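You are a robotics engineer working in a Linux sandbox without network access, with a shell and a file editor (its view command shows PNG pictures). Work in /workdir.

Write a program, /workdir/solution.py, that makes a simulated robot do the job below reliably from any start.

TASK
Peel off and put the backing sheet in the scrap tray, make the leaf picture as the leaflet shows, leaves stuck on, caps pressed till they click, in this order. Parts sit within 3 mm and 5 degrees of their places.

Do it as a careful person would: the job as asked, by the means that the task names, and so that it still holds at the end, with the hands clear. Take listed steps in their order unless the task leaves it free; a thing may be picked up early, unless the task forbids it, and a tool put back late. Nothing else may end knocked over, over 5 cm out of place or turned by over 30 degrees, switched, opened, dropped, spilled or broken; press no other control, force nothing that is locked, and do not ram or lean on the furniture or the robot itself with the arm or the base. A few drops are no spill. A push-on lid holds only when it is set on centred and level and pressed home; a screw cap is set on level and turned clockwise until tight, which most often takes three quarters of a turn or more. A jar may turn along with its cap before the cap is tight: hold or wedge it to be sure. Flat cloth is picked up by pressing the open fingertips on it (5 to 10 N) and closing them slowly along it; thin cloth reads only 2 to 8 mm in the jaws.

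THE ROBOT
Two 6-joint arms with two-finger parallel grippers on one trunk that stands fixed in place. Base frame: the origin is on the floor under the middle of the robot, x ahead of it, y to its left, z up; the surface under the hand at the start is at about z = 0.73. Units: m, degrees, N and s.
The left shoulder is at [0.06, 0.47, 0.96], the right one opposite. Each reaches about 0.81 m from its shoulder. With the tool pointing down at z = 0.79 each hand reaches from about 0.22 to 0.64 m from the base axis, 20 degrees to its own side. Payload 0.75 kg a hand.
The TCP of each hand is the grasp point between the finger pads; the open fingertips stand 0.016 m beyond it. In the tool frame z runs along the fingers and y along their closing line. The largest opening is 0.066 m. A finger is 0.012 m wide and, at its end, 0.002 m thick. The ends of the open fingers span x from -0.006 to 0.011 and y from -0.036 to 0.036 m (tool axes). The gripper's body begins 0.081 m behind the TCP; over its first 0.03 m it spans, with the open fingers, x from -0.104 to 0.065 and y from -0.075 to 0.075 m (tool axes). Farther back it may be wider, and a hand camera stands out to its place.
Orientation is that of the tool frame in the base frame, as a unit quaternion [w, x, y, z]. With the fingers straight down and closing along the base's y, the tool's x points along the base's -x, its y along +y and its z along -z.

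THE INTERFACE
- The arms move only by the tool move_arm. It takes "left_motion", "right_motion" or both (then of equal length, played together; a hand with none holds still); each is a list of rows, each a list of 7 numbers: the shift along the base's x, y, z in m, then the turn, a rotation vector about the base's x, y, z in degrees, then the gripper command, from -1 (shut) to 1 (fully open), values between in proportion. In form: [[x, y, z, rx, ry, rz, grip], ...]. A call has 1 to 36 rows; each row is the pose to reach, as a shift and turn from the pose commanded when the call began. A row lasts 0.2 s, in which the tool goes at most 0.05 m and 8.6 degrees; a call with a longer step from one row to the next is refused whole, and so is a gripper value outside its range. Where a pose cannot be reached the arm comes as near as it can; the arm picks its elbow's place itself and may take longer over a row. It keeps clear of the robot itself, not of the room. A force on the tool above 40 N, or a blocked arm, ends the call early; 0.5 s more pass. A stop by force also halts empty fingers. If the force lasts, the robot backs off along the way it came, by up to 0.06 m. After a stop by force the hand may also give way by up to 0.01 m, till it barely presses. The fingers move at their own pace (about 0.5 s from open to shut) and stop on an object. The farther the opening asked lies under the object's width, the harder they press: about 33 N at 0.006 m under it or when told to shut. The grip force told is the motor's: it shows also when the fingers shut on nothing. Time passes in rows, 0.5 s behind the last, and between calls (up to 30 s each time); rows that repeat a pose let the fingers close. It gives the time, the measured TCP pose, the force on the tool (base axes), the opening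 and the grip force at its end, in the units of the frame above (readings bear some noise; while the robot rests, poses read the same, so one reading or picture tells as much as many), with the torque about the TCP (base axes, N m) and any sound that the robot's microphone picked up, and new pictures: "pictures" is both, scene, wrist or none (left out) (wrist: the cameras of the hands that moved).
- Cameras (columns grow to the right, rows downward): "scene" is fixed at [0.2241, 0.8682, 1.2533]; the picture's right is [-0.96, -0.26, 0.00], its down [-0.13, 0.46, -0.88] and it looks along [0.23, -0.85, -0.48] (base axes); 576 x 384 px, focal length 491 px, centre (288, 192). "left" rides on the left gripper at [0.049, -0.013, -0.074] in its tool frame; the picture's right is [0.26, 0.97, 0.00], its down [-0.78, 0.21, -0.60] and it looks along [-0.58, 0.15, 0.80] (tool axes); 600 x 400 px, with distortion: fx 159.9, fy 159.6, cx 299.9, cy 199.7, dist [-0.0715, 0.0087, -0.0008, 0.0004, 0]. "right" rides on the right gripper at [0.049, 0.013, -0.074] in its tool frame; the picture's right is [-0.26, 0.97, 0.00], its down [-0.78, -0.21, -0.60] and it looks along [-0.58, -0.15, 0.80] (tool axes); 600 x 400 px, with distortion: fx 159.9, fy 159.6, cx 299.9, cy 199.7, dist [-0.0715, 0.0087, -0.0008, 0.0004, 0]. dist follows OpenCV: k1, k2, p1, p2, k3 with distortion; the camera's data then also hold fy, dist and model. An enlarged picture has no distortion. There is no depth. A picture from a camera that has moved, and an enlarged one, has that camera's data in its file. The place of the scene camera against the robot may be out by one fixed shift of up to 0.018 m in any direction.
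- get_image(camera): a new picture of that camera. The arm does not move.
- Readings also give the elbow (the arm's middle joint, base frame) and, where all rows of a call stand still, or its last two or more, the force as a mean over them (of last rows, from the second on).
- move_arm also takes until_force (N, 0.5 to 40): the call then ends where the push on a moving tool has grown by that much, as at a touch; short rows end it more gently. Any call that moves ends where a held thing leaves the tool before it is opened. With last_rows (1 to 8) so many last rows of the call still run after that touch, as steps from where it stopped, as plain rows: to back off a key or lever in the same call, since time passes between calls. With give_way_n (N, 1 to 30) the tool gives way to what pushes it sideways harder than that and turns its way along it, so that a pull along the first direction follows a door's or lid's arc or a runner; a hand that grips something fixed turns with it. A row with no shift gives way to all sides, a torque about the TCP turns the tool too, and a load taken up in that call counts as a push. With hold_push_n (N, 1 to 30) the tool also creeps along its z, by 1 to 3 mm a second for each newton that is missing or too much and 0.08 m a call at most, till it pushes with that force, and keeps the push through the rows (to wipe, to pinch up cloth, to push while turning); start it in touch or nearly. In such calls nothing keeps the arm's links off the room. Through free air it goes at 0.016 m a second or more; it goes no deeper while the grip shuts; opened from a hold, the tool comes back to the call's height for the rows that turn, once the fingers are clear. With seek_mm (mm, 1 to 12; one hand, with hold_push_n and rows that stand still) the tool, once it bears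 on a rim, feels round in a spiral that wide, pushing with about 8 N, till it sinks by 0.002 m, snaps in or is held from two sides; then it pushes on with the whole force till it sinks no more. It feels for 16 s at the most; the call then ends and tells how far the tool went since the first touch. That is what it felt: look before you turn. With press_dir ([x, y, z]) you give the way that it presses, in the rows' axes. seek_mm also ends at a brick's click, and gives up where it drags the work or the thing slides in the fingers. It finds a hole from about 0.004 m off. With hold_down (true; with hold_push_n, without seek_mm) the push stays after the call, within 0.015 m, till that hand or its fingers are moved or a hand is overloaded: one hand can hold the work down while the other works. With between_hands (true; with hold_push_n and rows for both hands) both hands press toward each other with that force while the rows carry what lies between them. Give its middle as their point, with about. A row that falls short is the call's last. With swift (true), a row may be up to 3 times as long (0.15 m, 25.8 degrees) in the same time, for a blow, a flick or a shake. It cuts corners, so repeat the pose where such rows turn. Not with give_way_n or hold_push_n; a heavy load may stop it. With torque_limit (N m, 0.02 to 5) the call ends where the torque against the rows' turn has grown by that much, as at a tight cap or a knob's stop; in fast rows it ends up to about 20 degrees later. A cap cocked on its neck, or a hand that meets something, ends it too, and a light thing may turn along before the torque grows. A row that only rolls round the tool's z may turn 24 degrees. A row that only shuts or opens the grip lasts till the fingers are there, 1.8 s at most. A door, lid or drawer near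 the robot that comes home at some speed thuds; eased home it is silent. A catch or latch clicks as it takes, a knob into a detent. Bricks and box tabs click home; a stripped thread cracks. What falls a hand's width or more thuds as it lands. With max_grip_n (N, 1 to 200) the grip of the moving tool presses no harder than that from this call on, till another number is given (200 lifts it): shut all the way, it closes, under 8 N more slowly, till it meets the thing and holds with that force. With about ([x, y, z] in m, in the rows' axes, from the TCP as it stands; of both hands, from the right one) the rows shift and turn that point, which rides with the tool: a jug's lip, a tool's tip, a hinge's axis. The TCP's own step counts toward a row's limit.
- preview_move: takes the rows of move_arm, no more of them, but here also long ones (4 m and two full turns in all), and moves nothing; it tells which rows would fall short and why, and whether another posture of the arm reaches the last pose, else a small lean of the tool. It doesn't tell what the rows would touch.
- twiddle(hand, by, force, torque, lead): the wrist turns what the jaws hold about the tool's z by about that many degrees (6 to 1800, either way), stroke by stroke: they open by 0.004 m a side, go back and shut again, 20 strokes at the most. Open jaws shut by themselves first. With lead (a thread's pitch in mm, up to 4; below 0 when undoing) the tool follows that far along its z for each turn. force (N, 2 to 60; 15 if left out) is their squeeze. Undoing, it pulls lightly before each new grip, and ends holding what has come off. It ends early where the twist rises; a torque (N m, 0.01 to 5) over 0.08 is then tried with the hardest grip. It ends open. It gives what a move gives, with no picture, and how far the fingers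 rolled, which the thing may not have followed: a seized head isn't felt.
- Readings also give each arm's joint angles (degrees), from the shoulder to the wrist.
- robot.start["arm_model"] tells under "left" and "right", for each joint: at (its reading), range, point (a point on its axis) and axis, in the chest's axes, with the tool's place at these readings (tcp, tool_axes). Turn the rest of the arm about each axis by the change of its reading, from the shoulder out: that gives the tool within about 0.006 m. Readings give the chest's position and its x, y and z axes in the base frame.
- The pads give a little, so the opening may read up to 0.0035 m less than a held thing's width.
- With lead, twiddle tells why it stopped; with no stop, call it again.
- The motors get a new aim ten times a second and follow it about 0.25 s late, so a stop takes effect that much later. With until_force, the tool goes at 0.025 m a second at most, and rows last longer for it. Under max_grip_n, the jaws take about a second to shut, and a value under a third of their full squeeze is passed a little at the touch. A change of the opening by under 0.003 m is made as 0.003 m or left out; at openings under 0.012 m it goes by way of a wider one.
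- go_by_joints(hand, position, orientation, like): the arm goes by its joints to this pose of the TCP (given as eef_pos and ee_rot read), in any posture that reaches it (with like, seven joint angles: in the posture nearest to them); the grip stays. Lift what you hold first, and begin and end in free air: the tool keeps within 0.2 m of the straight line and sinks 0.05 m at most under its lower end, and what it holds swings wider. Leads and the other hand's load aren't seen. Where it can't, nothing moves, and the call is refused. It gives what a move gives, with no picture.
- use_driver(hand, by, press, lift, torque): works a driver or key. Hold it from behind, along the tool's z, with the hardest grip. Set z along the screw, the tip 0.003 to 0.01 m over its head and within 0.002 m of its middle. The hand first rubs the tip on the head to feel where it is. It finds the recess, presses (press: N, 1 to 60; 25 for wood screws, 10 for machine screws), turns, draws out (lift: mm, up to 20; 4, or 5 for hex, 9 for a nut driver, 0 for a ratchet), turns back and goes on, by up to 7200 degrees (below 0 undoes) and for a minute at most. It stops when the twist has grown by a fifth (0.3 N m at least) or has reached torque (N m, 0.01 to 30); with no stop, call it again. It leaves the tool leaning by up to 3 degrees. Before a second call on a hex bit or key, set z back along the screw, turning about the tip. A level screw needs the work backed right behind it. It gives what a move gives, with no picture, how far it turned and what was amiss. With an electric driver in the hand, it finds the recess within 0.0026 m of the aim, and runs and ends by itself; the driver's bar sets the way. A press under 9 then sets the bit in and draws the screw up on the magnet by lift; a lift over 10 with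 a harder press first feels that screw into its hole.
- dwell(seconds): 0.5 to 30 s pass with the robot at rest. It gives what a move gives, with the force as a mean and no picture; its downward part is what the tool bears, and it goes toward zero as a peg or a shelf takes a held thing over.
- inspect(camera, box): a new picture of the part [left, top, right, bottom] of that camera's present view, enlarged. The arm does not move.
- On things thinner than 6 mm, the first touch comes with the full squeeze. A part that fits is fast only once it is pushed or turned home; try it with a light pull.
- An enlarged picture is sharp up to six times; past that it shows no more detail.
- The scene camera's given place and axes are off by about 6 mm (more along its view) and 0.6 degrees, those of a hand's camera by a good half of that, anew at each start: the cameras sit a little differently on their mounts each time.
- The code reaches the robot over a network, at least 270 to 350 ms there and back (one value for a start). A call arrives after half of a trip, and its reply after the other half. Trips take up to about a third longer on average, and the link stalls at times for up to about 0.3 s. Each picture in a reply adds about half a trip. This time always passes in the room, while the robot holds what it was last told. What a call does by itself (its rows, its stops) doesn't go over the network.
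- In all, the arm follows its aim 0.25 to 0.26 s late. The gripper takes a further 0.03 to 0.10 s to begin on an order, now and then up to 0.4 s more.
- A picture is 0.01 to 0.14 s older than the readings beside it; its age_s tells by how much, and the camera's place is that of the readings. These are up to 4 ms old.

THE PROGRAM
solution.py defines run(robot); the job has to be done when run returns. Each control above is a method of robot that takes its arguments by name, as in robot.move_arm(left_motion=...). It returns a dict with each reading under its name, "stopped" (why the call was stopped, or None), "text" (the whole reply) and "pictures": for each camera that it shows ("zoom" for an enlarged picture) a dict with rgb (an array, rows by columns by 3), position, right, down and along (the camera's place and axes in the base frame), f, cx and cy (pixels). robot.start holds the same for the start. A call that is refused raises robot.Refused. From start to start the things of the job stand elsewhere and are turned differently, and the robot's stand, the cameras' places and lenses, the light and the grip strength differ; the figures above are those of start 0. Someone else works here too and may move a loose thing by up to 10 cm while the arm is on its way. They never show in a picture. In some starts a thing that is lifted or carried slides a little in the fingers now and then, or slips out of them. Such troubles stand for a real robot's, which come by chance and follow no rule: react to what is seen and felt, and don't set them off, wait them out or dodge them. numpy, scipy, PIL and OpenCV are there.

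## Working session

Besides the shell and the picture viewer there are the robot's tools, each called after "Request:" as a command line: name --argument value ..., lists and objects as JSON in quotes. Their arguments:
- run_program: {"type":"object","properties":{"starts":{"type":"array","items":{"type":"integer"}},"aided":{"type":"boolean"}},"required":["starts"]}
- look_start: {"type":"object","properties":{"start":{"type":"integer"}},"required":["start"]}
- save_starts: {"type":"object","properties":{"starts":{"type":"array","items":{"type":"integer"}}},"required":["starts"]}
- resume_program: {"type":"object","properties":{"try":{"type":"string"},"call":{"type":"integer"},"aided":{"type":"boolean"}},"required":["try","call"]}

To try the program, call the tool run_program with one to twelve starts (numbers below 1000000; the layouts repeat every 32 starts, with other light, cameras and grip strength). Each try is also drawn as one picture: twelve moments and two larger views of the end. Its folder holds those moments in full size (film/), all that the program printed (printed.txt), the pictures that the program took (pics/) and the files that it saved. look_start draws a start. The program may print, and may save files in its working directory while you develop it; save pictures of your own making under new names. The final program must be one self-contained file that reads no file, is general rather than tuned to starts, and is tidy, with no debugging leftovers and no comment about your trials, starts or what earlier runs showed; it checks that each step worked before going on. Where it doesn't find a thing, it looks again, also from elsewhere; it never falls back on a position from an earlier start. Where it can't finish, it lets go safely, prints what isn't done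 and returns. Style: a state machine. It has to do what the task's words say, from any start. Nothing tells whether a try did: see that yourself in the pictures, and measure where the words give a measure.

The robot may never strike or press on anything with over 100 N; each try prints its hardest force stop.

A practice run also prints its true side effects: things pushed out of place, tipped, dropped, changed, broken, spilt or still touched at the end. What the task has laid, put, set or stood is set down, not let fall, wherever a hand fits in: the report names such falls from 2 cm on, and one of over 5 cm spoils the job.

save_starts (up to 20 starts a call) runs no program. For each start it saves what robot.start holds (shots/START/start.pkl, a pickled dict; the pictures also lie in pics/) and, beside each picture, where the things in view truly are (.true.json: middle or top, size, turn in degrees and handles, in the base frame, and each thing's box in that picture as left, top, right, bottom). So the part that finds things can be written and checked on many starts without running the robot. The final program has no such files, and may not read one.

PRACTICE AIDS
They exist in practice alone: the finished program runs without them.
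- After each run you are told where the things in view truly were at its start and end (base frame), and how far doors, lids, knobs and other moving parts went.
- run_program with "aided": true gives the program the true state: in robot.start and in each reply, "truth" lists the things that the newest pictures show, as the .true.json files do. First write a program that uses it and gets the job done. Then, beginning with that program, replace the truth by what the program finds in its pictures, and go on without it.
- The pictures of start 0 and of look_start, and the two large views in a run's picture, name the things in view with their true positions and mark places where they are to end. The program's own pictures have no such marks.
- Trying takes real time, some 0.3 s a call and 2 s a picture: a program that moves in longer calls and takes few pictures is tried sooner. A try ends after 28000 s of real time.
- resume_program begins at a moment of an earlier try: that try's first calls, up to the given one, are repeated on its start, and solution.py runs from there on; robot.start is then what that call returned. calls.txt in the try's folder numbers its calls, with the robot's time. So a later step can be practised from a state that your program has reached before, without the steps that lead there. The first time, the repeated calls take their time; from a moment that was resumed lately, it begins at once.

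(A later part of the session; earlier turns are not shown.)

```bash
        return np.abs(xy).max(-1) - self.half

    def distance(self, points):
        """How far the points lie beside it."""
        return self.clearance(((points - self.pose.p) @ self.pose.R)[..., :2])

    @property
    def top(self):
        return self.pose.p[2]

    def silhouette(self, eye):
        edges = self.outline
        facing = ((eye - edges.points) * edges.outward).sum(1) > 0
        points = edges.points - times(self.wall * facing, UP)
        clear = [self.clearance(crossing(points + 0.0007 * edges.outward, eye, -depth)) > 0
                 for depth in (0, self.wall / 2, self.wall)]
        return Edges(points, edges.tangents, edges.outward)[np.all(clear, 0)]

    def covers(self, points, eye):
        points, eye = self.pose.inverse()(points), self.pose.inverse()(eye)
        return np.any([(points[:, 2] < z + 0.001) & (self.clearance(crossing(points, eye, z)) < 0.003)
                       for z in (0, -self.thick / 2, -self.thick)], 0) & (self.thick > 0)

    def surroundings(self, margin=0.005):
        """The corners of a level square round it."""
        return self.pose.p + CORNERS * (self.half + margin)

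    def alike(self, pose):
        """The poses that look the same as this one."""
        return pose[..., None] @ Pose.flat(0 * UP, np.arange(0, 2 * np.pi - 1e-6, self.symmetry))


class Board(Part):
    """The work board; it lies at a fixed place round its mat."""

    place = Pose((-0.06, 0, BOARD_Z - MAT_Z))

    def clearance(self, xy):
        return (np.abs(xy) - [0.175, 0.36]).max(-1)


class Stands(Part):
    """The board's row of four low stands for the leaves."""

    place = Pose((-0.17, 0, 0.747 - MAT_Z))

    def clearance(self, xy):
        return np.hypot(xy[..., 0], np.abs(np.abs(xy[..., 1]) - 0.09) - 0.045) - 0.011


class Mat(Part):
    name, half = "mat", 0.105
    contrast = np.array([[0.9, 0.1, 0.0, 0.0]])

    def __init__(self):
        super().__init__(outline=square_edges(self.half, 0.003))


class Panel(Part):
    name, half, thick = "panel", 0.092, 0.006
    contrast = np.array([[0.4, 0.0, -1.0, 0.0]])

    def __init__(self):
        super().__init__(outline=square_edges(self.half, 0.003))


class Sheet(Part):
    """The backing sheet; one corner stands up as a tab."""

    name, half = "backing sheet", 0.077
    contrast = np.array([[-0.4, 0.0, -0.1, 0.0], [-0.9, 0.0, -0.1, 0.0], [0.0, 0.0, -1.0, 0.0]])
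    tab, tab_heading = np.array([-0.056, -0.056, 0.011]), -np.pi / 4

    def __init__(self):
        super().__init__(outline=square_edges(self.half, 0.008))


class Tray(Part):
    name, half, thick, wall, depth = "scrap tray", 0.1, 0.02, 0.02, 0.016
    contrast = Mat.contrast

    def __init__(self):
        super().__init__(outline=square_edges(self.half, 0.016))

    def distance(self, points):
        return np.abs(super().distance(points) + 0.003) - 0.003

    def holds(self, points):
        return super().distance(points) < 0

    def covers(self, points, eye):
        return super().covers(points, eye) & ~self.holds(points)


class Frame(Part):
    name, half, thick, wall = "frame", 0.092, 0.008, 0.008
    place = Pose(UP * thick)

    def __init__(self):
        windows = [square_edges(WINDOW_HALF, 0.006, corner * WINDOW_AT, -1) for corner in CORNERS]
        super().__init__(outline=Edges.joined([square_edges(self.half, 0.003), *windows]))

    def clearance(self, xy):
        return np.maximum(super().clearance(xy), WINDOW_HALF - np.abs(np.abs(xy) - WINDOW_AT).max(-1))


class Leaf(Part):
    half, thick, wall, symmetry, speck, cell = 0.03, 0.006, 0.003, 2 * np.pi, 0.004, 0.0002
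    contrast = np.array([[0.4, 0.4, 0.2, 0.0], [0.0, 0.0, 0.0, -0.7]])

    def __init__(self, colour, hue, polygon, window, yaw):
        super().__init__(outline=polygon_edges(polygon, 0.0018))
        self.name, self.hue, self.polygon = f"{colour} leaf", hue, polygon
        self.place = Pose.flat((*np.multiply(window, WINDOW_AT), self.thick), yaw)
        inside = cv2.fillPoly(np.zeros((400, 400), np.uint8), [np.round(polygon / self.cell + 200).astype(np.int32)], 1)
        self.distances = self.cell * (cv2.distanceTransform(1 - inside, cv2.DIST_L2, 5)
                                      - cv2.distanceTransform(inside, cv2.DIST_L2, 5))

    def clearance(self, xy):
        cells = np.round(xy / self.cell + 200)
        inner = np.clip(cells, 0, 399).astype(int)
        return self.distances[inner[..., 1], inner[..., 0]] + self.cell * length(cells - inner)


class Cap(Part):
    """Its origin is its middle, and its z points to its closed end."""

    name, half, thick, symmetry = "cap", 0.0075, 0.006, 10 * DEG
    contrast = np.array([[0.0, 0.0, 0.0, 1.0]])
    profile, hole = MM * np.array([(7.37, -5.9), (7.37, 3.9), (4.4, 5.9)]), 0.00295

    def distance(self, points):
        return length((points - self.pose.p)[..., :2]) - self.half - 0.002 * np.sin(self.pose.lean)

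    @property
    def top(self):
        return self.pose.p[2] + self.thick

    def silhouette(self, eye):
        edges = turned_outline(self.profile, eye, 0.001)
        return Edges.joined([edges, ring_edges(self.hole, -self.thick, 20)]) if unit(eye)[2] < -0.4 else edges

    def covers(self, points, eye):
        return length(np.cross(unit(points - eye), self.pose.p - eye)) < 0.009


class Pin(Part):
    """A corner pin of the panel; its origin is the middle of its top."""

    name, half, height = "pin", 0.0023, 0.015
    contrast = Cap.contrast
    profile = MM * np.array([(2.3, -7.0), (2.3, -1.0), (1.3, 0.0)])

    def __init__(self, corner):
        super().__init__()
        self.place = Pose(corner * PIN_AT + UP * self.height)
        self.seat = Pose(UP * (Frame.thick + Cap.thick - self.height))

    def silhouette(self, eye):
        edges = turned_outline(self.profile, eye, 0.0005)
        return edges[edges.points[:, 2] > -0.004]


# ---------------------------------------------------------------- the gripper

OPENING = 0.066
FINGER_TIP = np.array([0.0034, 0.0, 0.016])
PAD = np.array([(0.0215, 0, -0.046), (0.0082, 0, 0.016), (-0.0014, 0, 0.016), (-0.023, 0, -0.046)])


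def finger_edges(gap):
    """The edges of both fingertips that stand against the background, in the tool frame."""
    front, back = PAD[1:3] + LEFT * gap / 2
    lines = ((front, back - front, (0, -1, 1), np.linspace(0.2, 0.8, 6)),
             (back, 0.03 * np.array([-0.345, 0.093, -1]), (-0.5, -1, 0), np.linspace(0.1, 1, 12)),
             (front + LEFT * 0.0022, 0.03 * np.array([0.207, 0.424, -1]), (1, 0.5, 0.5), np.linspace(0.08, 0.8, 12)))
    return Edges.joined(Edges((start + times(shares, run)) * mirror, unit(run) * mirror, unit(outward) * mirror)
                        for start, run, outward, shares in lines for mirror in ([1, 1, 1], [1, -1, 1]))


def finger_solids(gap):
    """Convex pieces that cover both fingers, in the tool frame."""
    blade = [(0.0082, 0, 0.016), (0.0082, 0.0022, 0.016), (-0.0014, 0, 0.016), (-0.0014, 0.0022, 0.016),
             (0.0215, 0.003, -0.046), (0.0215, 0.029, -0.046), (-0.023, 0.006, -0.046), (-0.023, 0.029, -0.046)]
    root = [(x, y, z) for x, z in ((0.018, -0.033), (0.0275, -0.038), (0.031, -0.048), (0.022, -0.072),
                                   (-0.028, -0.072), (-0.022, -0.043)) for y in (0.003, 0.03)]
    return [(piece + LEFT * gap / 2) * [1, side, 1] for piece in (blade, root) for side in (1, -1)]


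def finger_points(gap):
    """Points on the ends of the open fingers, and on the way that they close, in the tool frame."""
    return np.array([(PAD[tip] + share * (PAD[root] - PAD[tip]) + LEFT * (gap / 2 + out)) * [1, side, 1]
                     for tip, root in ((1, 0), (2, 3)) for side in (1, -1)
                     for share, out in ((0, -0.003), (0, 0.0022), (0.1, 0.005), (0.25, 0.009), (0.45, 0.014))])


def tips_at(point, heading, tilt=0.0):
    """The tool pose that puts the middle of the fingertips at the point."""
    return Pose(point, tool_axes(heading, tilt)) @ Pose(-FINGER_TIP)


def pad_point(tilt, depth):
    """The middle of the pads, in the tool frame, on the level that lies this far above their lowest corner."""
    axes = tool_axes(0, tilt)
    x, _, z = axes @ PAD.T
    low, level = z.argmin(), z.min() + depth
    return axes.T @ [(np.interp(level, z[low::-1], x[low::-1]) + np.interp(level, z[low:], x[low:])) / 2, 0, level]


def pads_at(point, heading, tilts, depth):
    """Tool poses that centre the pads on the point, with their lowest corner this far under it."""
    middles = np.reshape([pad_point(tilt, depth) for tilt in np.ravel(tilts)], (*np.shape(tilts), 3))
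    return Pose(point, tool_axes(heading, tilts)) @ Pose(-middles)
E
cat > src/d_hand.py <<'E'
# ---------------------------------------------------------------- the hands

OFFSET_SIGMA = np.array([2.5, 1.2, 1.8, 3.0, 2.0, 2.5]) * DEG
PLAY_SIGMA = np.array([0.08, 0.2, 0.2, 0.25, 0.3, 0.4]) * DEG
SHIFT_SIGMA = np.array([0.015, 0.015, 0.004])
SCATTER = np.array([0.055, 0.13, 0.25, 0.1, 0.18, 0.12]) * DEG
STIFFNESS = np.array([2.5, 4.5, 4.8, 1.2, 2.6, 1.0]) / DEG
FINGER_BOX = [210, 100, 390, 220]
TRUNK_X = 0.148
HAND_CORNERS = np.array([(0.094, 0.025, -0.092), (0.094, -0.025, -0.092), (0.028, 0.102, -0.07),
                         (0.028, -0.102, -0.07), (0.053, 0, -0.185)])


class Link:
    """The robot and its newest readings."""

    def __init__(self, robot):
        self.robot = robot
        self.readings = dict(robot.start)

    def call(self, control, **arguments):
        try:
            reply = getattr(self.robot, control)(**arguments)
        except self.robot.Refused as refusal:
            raise Setback(f"the robot refused {control}: {refusal}")
        self.readings.update(reply)
        return reply


def friction(joints):
    """How far each joint trails its aim while it slides."""
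    reach = np.sin(joints[1] + 0.2) + np.sin(joints[1] + joints[2])
    return np.array([0.12, 0.2 + 0.43 * reach, 0.5, 0.17, 0.25, 0.12]) * DEG - 0.8 * SCATTER


def between(start, end, shares, point):
    """Tool poses that take a point of the tool straight from start to end, never turning to face the robot."""
    a, b = heading_of(start), heading_of(end)
    first, last = turn(-UP * a) @ start.R, turn(-UP * b) @ end.R
    axes = turn(times(a + shares * (b - a), UP)) @ turn(times(shares, turn_of(last @ first.T))) @ first
    return Pose(start(point) + times(shares, end(point) - start(point)), axes) @ Pose(-point)


class Hand:
    """One arm with its gripper and camera.

    The joints' readings are off by a fixed part and by play; both are estimated from pictures, so that
    pose is where the tool truly is. The joints are soft: each is aimed ahead by its friction and by its sag,
    which is learnt from the readings. hold is the pose of the held part in the tool frame."""

    def __init__(self, link, side):
        self.link, self.side, self.sign = link, side, np.sign(SHOULDER[side][1])
        self.mount, self.wide, self.calibrated, self.located = None, None, False, False
        self.error = np.zeros(15)
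        self.covariance = np.diag(np.r_[OFFSET_SIGMA, PLAY_SIGMA, SHIFT_SIGMA] ** 2)
        self.joints = self.aim = joints_of(side, self._read_pose())
        self.sag = np.zeros(6)
        self.opening = OPENING
        self.held, self.hold = None, None

    def reading(self, name):
        return self.link.readings[f"{self.side}_{name}"]

    def _read_pose(self):
        return Pose(self.reading("eef_pos"), Rotation.from_quat(np.roll(self.reading("ee_rot"), -1)).as_matrix())

    @property
    def gap(self):
        return self.reading("finger_gap")

    @property
    def pose(self):
        return chain_of(self.side, self.joints + self.error[:6] + self.error[6:12])[0].shifted(self.error[12:])

    def joints_for(self, tool):
        return joints_of(self.side, tool.shifted(-self.error[12:])) - self.error[:6] - self.error[6:12]

    def strain(self, tools):
        """0 where the arm takes a pose with ease, 1 at the limit of a joint or close to the trunk."""
        joints = self.joints_for(tools)
        _, shoulder, elbow, roll, pitch, twist = np.moveaxis(joints, -1, 0) / DEG
        room = chain_of(self.side, joints)[0][..., None](HAND_CORNERS)[..., 0].min(-1) - TRUNK_X
        beyond = length(tools((0, 0, -HAND_LENGTH)) - SHOULDER[self.side]) - 0.59
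        return np.max([0 * room, (shoulder - 52) / 16, (55 - elbow) / 27, (elbow - 140) / 25, (abs(roll) - 40) / 40,
                       (25 - pitch) / 13, (pitch - 100) / 20, (abs(twist) - 135) / 30, (0.04 - room) / 0.03,
                       (abs(heading_of(tools)) / DEG - 85) / 45], 0) + 30 * np.maximum(beyond, 0)

    def _moved_to(self, joints):
        """Takes new joint readings; the further a joint went, the less is known of its play."""
        travel = np.abs(joints - self.joints)
        kept = np.exp(-travel / (3 * DEG))
        fade = np.r_[np.ones(6), kept, np.ones(3)]
        noise = np.r_[travel * 0.002 * DEG, PLAY_SIGMA ** 2 * (1 - kept ** 2), np.zeros(3)]
        self.error = self.error * fade
        self.covariance = self.covariance * np.outer(fade, fade) + np.diag(noise)
        self.joints = joints

    def _play(self, aims, **options):
        """Runs rows that take the joints' aim through these values."""
        start, tools = chain_of(self.side, self.aim)[0], chain_of(self.side, aims)[0]
        twists = np.array([np.zeros(6)] + [tools[row] - start for row in range(len(aims))])
        rows = []
        for last, twist in zip(twists, twists[1:]):
            count = int(max(length((twist - last)[:3]) / 0.045, length((twist - last)[3:]) / (8 * DEG))) + 1
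            rows += [[*t[:3], *t[3:] / DEG, 2 * self.opening / OPENING - 1]
                     for t in np.linspace(last, twist, count + 1)[1:]]
        reply = self.link.call("move_arm", **{f"{self.side}_motion": np.array(rows).tolist()}, **options)
        self._moved_to(joints_of(self.side, self._read_pose()))
        self.aim = aims[-1]
        if reply["stopped"] or "out of reach" in reply["text"]:
            self.aim = self.joints + (0 if reply["stopped"] else self.sag)
            raise Setback(f"the {self.side} arm was stopped: {reply['stopped'] or 'out of reach'}")
        return reply

    def _drive(self, path, trust, loads=0.0, **options):
        """Takes the joints along the path, aiming ahead of each moving one by its friction and its load."""
        here, lead, aims = self.joints, np.zeros(6), []
        for joints in path:
            going = np.abs(joints - here) > 0.01 * DEG
            lead = np.where(going, np.sign(joints - here) * friction(joints), lead)
            here = np.where(going, joints, here)
            aims.append(here + self.sag + lead)
        reply = self._play(np.array(aims) + loads / STIFFNESS, **options)
        self.sag = self.sag + trust * (here - self.joints)
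        return reply

    def move(self, *goals, step=0.02, trust=0.9):
        """Takes the fingertips along straight lines through the goals, easing into each."""
        path, start = [], self.pose
        for goal in goals:
            swing = abs(heading_of(goal) - heading_of(start)) + length(goal.R[2] - start.R[2])
            count = int(max(length(goal.p - start.p) / step, swing / (6 * DEG))) + 1
            shares = np.r_[np.arange(1, count), count - np.array([0.4, 0.12, 0])] / count
            path += list(self.joints_for(between(start, goal, shares, FINGER_TIP)))
            start = goal
        for rows in np.array_split(path, len(path) // (9 if self.held else 22) + 1):
            self._drive(rows, trust)

    def miss(self, goal, point):
        """The shift of a point of the tool, and the turn, that are left to go."""
        return np.r_[goal(point) - self.pose(point), (goal - self.pose)[3:]]

    def nudge(self, goal, point, weights, trust=0.35):
        """One small step toward the goal, made with as few joints as will do: each brings its scatter."""
        pose, jacobian = chain_of(self.side, self.joints)
        effect = np.vstack([jacobian[:3] + np.cross(jacobian[3:].T, pose.R @ point).T, jacobian[3:]]) / weights[:, None]
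        wanted, best = self.miss(goal, point) / weights, (np.inf, None)
        for used in np.ndindex((2,) * 6):
            columns = effect * used
            step = np.linalg.solve(columns.T @ columns + 1000 * np.eye(6), columns.T @ wanted)
            left = length(wanted - effect @ step)
            cost = left ** 2 + 100 * max(left - 0.7, 0) + np.sum((columns * SCATTER) ** 2)
            if cost < best[0]:
                best = (cost, step)
        return self._drive([self.joints + best[1]], trust)

    def settle(self, goal, point=FINGER_TIP, across=0.0007, height=0.001, angle=1.0 * DEG):
        """Steps a point of the tool to the goal, within these tolerances."""
        weights = np.array([across, across, height, angle, angle, angle])
        for _ in range(12):
            if length(self.miss(goal, point) / weights) < 1:
                return
            self.nudge(goal, point, weights)
        if length(self.miss(goal, point) / weights) > 3:
            raise Setback(f"the {self.side} hand doesn't get where it should")

    def press(self, goal, point, force):
        """Goes toward the goal and then builds up a downward push at a point of the tool."""
        path = self.joints_for(between(self.pose, goal, np.minimum(np.arange(1, 9) / 3, 1), point))
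        pose, jacobian = chain_of(self.side, path[-1])
        load = jacobian.T @ np.r_[-UP, np.cross(pose.R @ point, -UP)]
        return self._drive(path, 0, times(force * np.clip((np.arange(8) - 2) / 4, 0, 1), load))

    def relax(self):
        return self._drive([self.joints] * 2, 0)

    def open_to(self, gap):
        if gap != self.opening:
            self.opening = gap
            self.relax()

    def _placed(self, view):
        view.pose = self.pose @ self.mount.pose @ Pose(R=self.wide.told.R.T @ view.told.R)
        for solid in finger_solids(self.gap):
            view.hide(self.pose(solid))
        return view

    def _enlarged(self, box):
        return View(self.link.call("inspect", camera=self.side, box=[int(v) for v in box])["pictures"]["zoom"])

    def picture(self):
        self.wide = View(self._drive([self.joints], 0, pictures="wrist")["pictures"][self.side])
        self.mount = self.mount or Body(self._read_pose().inverse() @ self.wide.told, spread_of(0.003, 0.004))
        return self._placed(self.wide)

    def zoom(self, points):
        """An enlarged picture that shows the points; it follows a plain picture from the same place."""
        pixels = np.clip(self.wide.project(points), 0, self.wide.size)
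        low, high = pixels.min(0), pixels.max(0)
        half = np.clip(np.max((high - low) / self.wide.size) * 0.5, 1 / 12, 0.35) * self.wide.size
        middle = np.clip((low + high) / 2, half, self.wide.size - half)
        return self._placed(self._enlarged(np.r_[middle - half, middle + half]))

    def calibrate(self):
        """Finds how the camera sits on the hand, from where it sees the fingertips."""
        self.picture()
        view = self._enlarged(FINGER_BOX)
        view.pose = self.mount.pose @ Pose(R=self.wide.told.R.T @ view.told.R)
        mount, fingers = Body(self.mount.pose, self.mount.spread), Body(Pose(), outline=finger_edges(self.gap))
        fit_edges([view], [fingers], mount)
        if fingers.match > 0.7:
            self.mount, self.calibrated = mount, True
        return self.calibrated

    def doubt(self, share):
        """Forgets a share of what is known about the arm's errors."""
        self.covariance = self.covariance + np.diag((share * np.r_[OFFSET_SIGMA, PLAY_SIGMA, SHIFT_SIGMA]) ** 2)

    def fit(self, views, bodies, screens=(), tries=16):
        """Fits the bodies and this hand's own pose to its views."""
        jacobian = chain_of(self.side, self.joints)[1]
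        root = np.linalg.cholesky(self.covariance)
        carrier = Body(self.pose, np.hstack([jacobian, jacobian, np.eye(6, 3)]) @ root)
        step, covariance = fit_edges(views, bodies, carrier, screens, tries)
        self.error = self.error + root @ step
        self.covariance = root @ covariance @ root.T + np.diag(np.r_[np.zeros(6), (PLAY_SIGMA / 4) ** 2, np.zeros(3)])
E
rm src/e_plan.py src/f_scene.py src/g_job.py
grep -h "out of reach" runs/*/out.txt | cut -c1-330 | head -5; grep -h "left the tool" runs/*/out.txt | cut -c1-300 | head -3; grep -h -E "^(shut|lifted|over|put|lean|held|grasp)" runs/028_start11/out.txt | cut -c1-260
```

```text
   REPLY 30.3 ["right hand out of reach, approached as far as the arm can: row 18 (row 18: the arm would meet the robot's body; short by 0.007 m and 0.0 degrees)"] None
   REPLY 34.5 ["right hand out of reach, approached as far as the arm can: row 7 (row 7: the arm would meet the robot's body; short by 0.024 m and 1.0 degrees)"] None
   REPLY 53.9 ["left hand out of reach, approached as far as the arm can: row 13 (row 13: the arm would meet the robot's body; short by 0.008 m and 2.0 degrees)"] None
   REPLY 57.6 ["left hand out of reach, approached as far as the arm can: row 5 (row 5: the arm would meet the robot's body; short by 0.007 m and 1.0 degrees)"] None
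   REPLY 38.5 ["right hand out of reach, approached as far as the arm can: row 10 (row 10: the arm would meet the robot's body; short by 0.03 m and 2.0 degrees)"] None
   REPLY 192.1 ['stopped in row 17 (left hand): the held thing left the tool; the commanded pose is now the measured one'] stopped in row 17 (left hand): the held thing left the tool; the commanded pose is now the measured one
   REPLY 91.0 ['stopped in row 3 (left hand): the held thing left the tool; the commanded pose is now the measured one'] stopped in row 3 (left hand): the held thing left the tool; the commanded pose is now the measured one
   REPLY 365.0 ['stopped in row 1 (left hand): the held thing left the tool; the commanded pose is now the measured one'] stopped in row 1 (left hand): the held thing left the tool; the commanded pose is now the measured one
lean 27.5 0.046316216006456745
shut 0.0 [ 1.31  0.28  2.54  0.46 -0.43 -0.56] [-1.0, -0.4, 0.1] [('backing', [0.447, 0.108, 0.809], -84.0, 38), ('foil pa', [0.457, 0.119, 0.751], -90.0, 0)]
lifted 0.0 [('backing', [0.447, 0.108, 0.845], -84.0, 38), ('foil pa', [0.457, 0.119, 0.751], -90.0, 0)]
over -10.0 0.0 [('backing', [0.456, -0.121, 0.809], -89.0, 2), ('foil pa', [0.457, 0.119, 0.751], -90.0, 0)]
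put [('backing', [0.459, -0.126, 0.758], -90.0, 0), ('foil pa', [0.457, 0.119, 0.751], -90.0, 0)]
held 0.0488 [-0.52 -0.14  0.31 -0.94  0.64  0.13] 0.7192462327541881
held 0.0563 [ 0.42  0.01  0.16 -0.66  1.01  0.4 ] 0.6280044868379108
held 0.0542 [-0.34 -0.1   0.63  0.68  0.04  0.12] 0.6436359967295427
held 0.049 [-0.25 -0.52  0.85  0.98  0.83  0.11] 0.7468396438843561
grasp 0.072 [-14.83  -0.     9.5    0.     0.     0.  ]
held 0.0111 [ 0.35 -0.03 -0.12 -0.02  0.18  0.09] 0.7704149395440196
lifted 0.0111 [ 0.23 -0.12 -0.02  0.08  0.27  0.01] 0.5901827426322537
```

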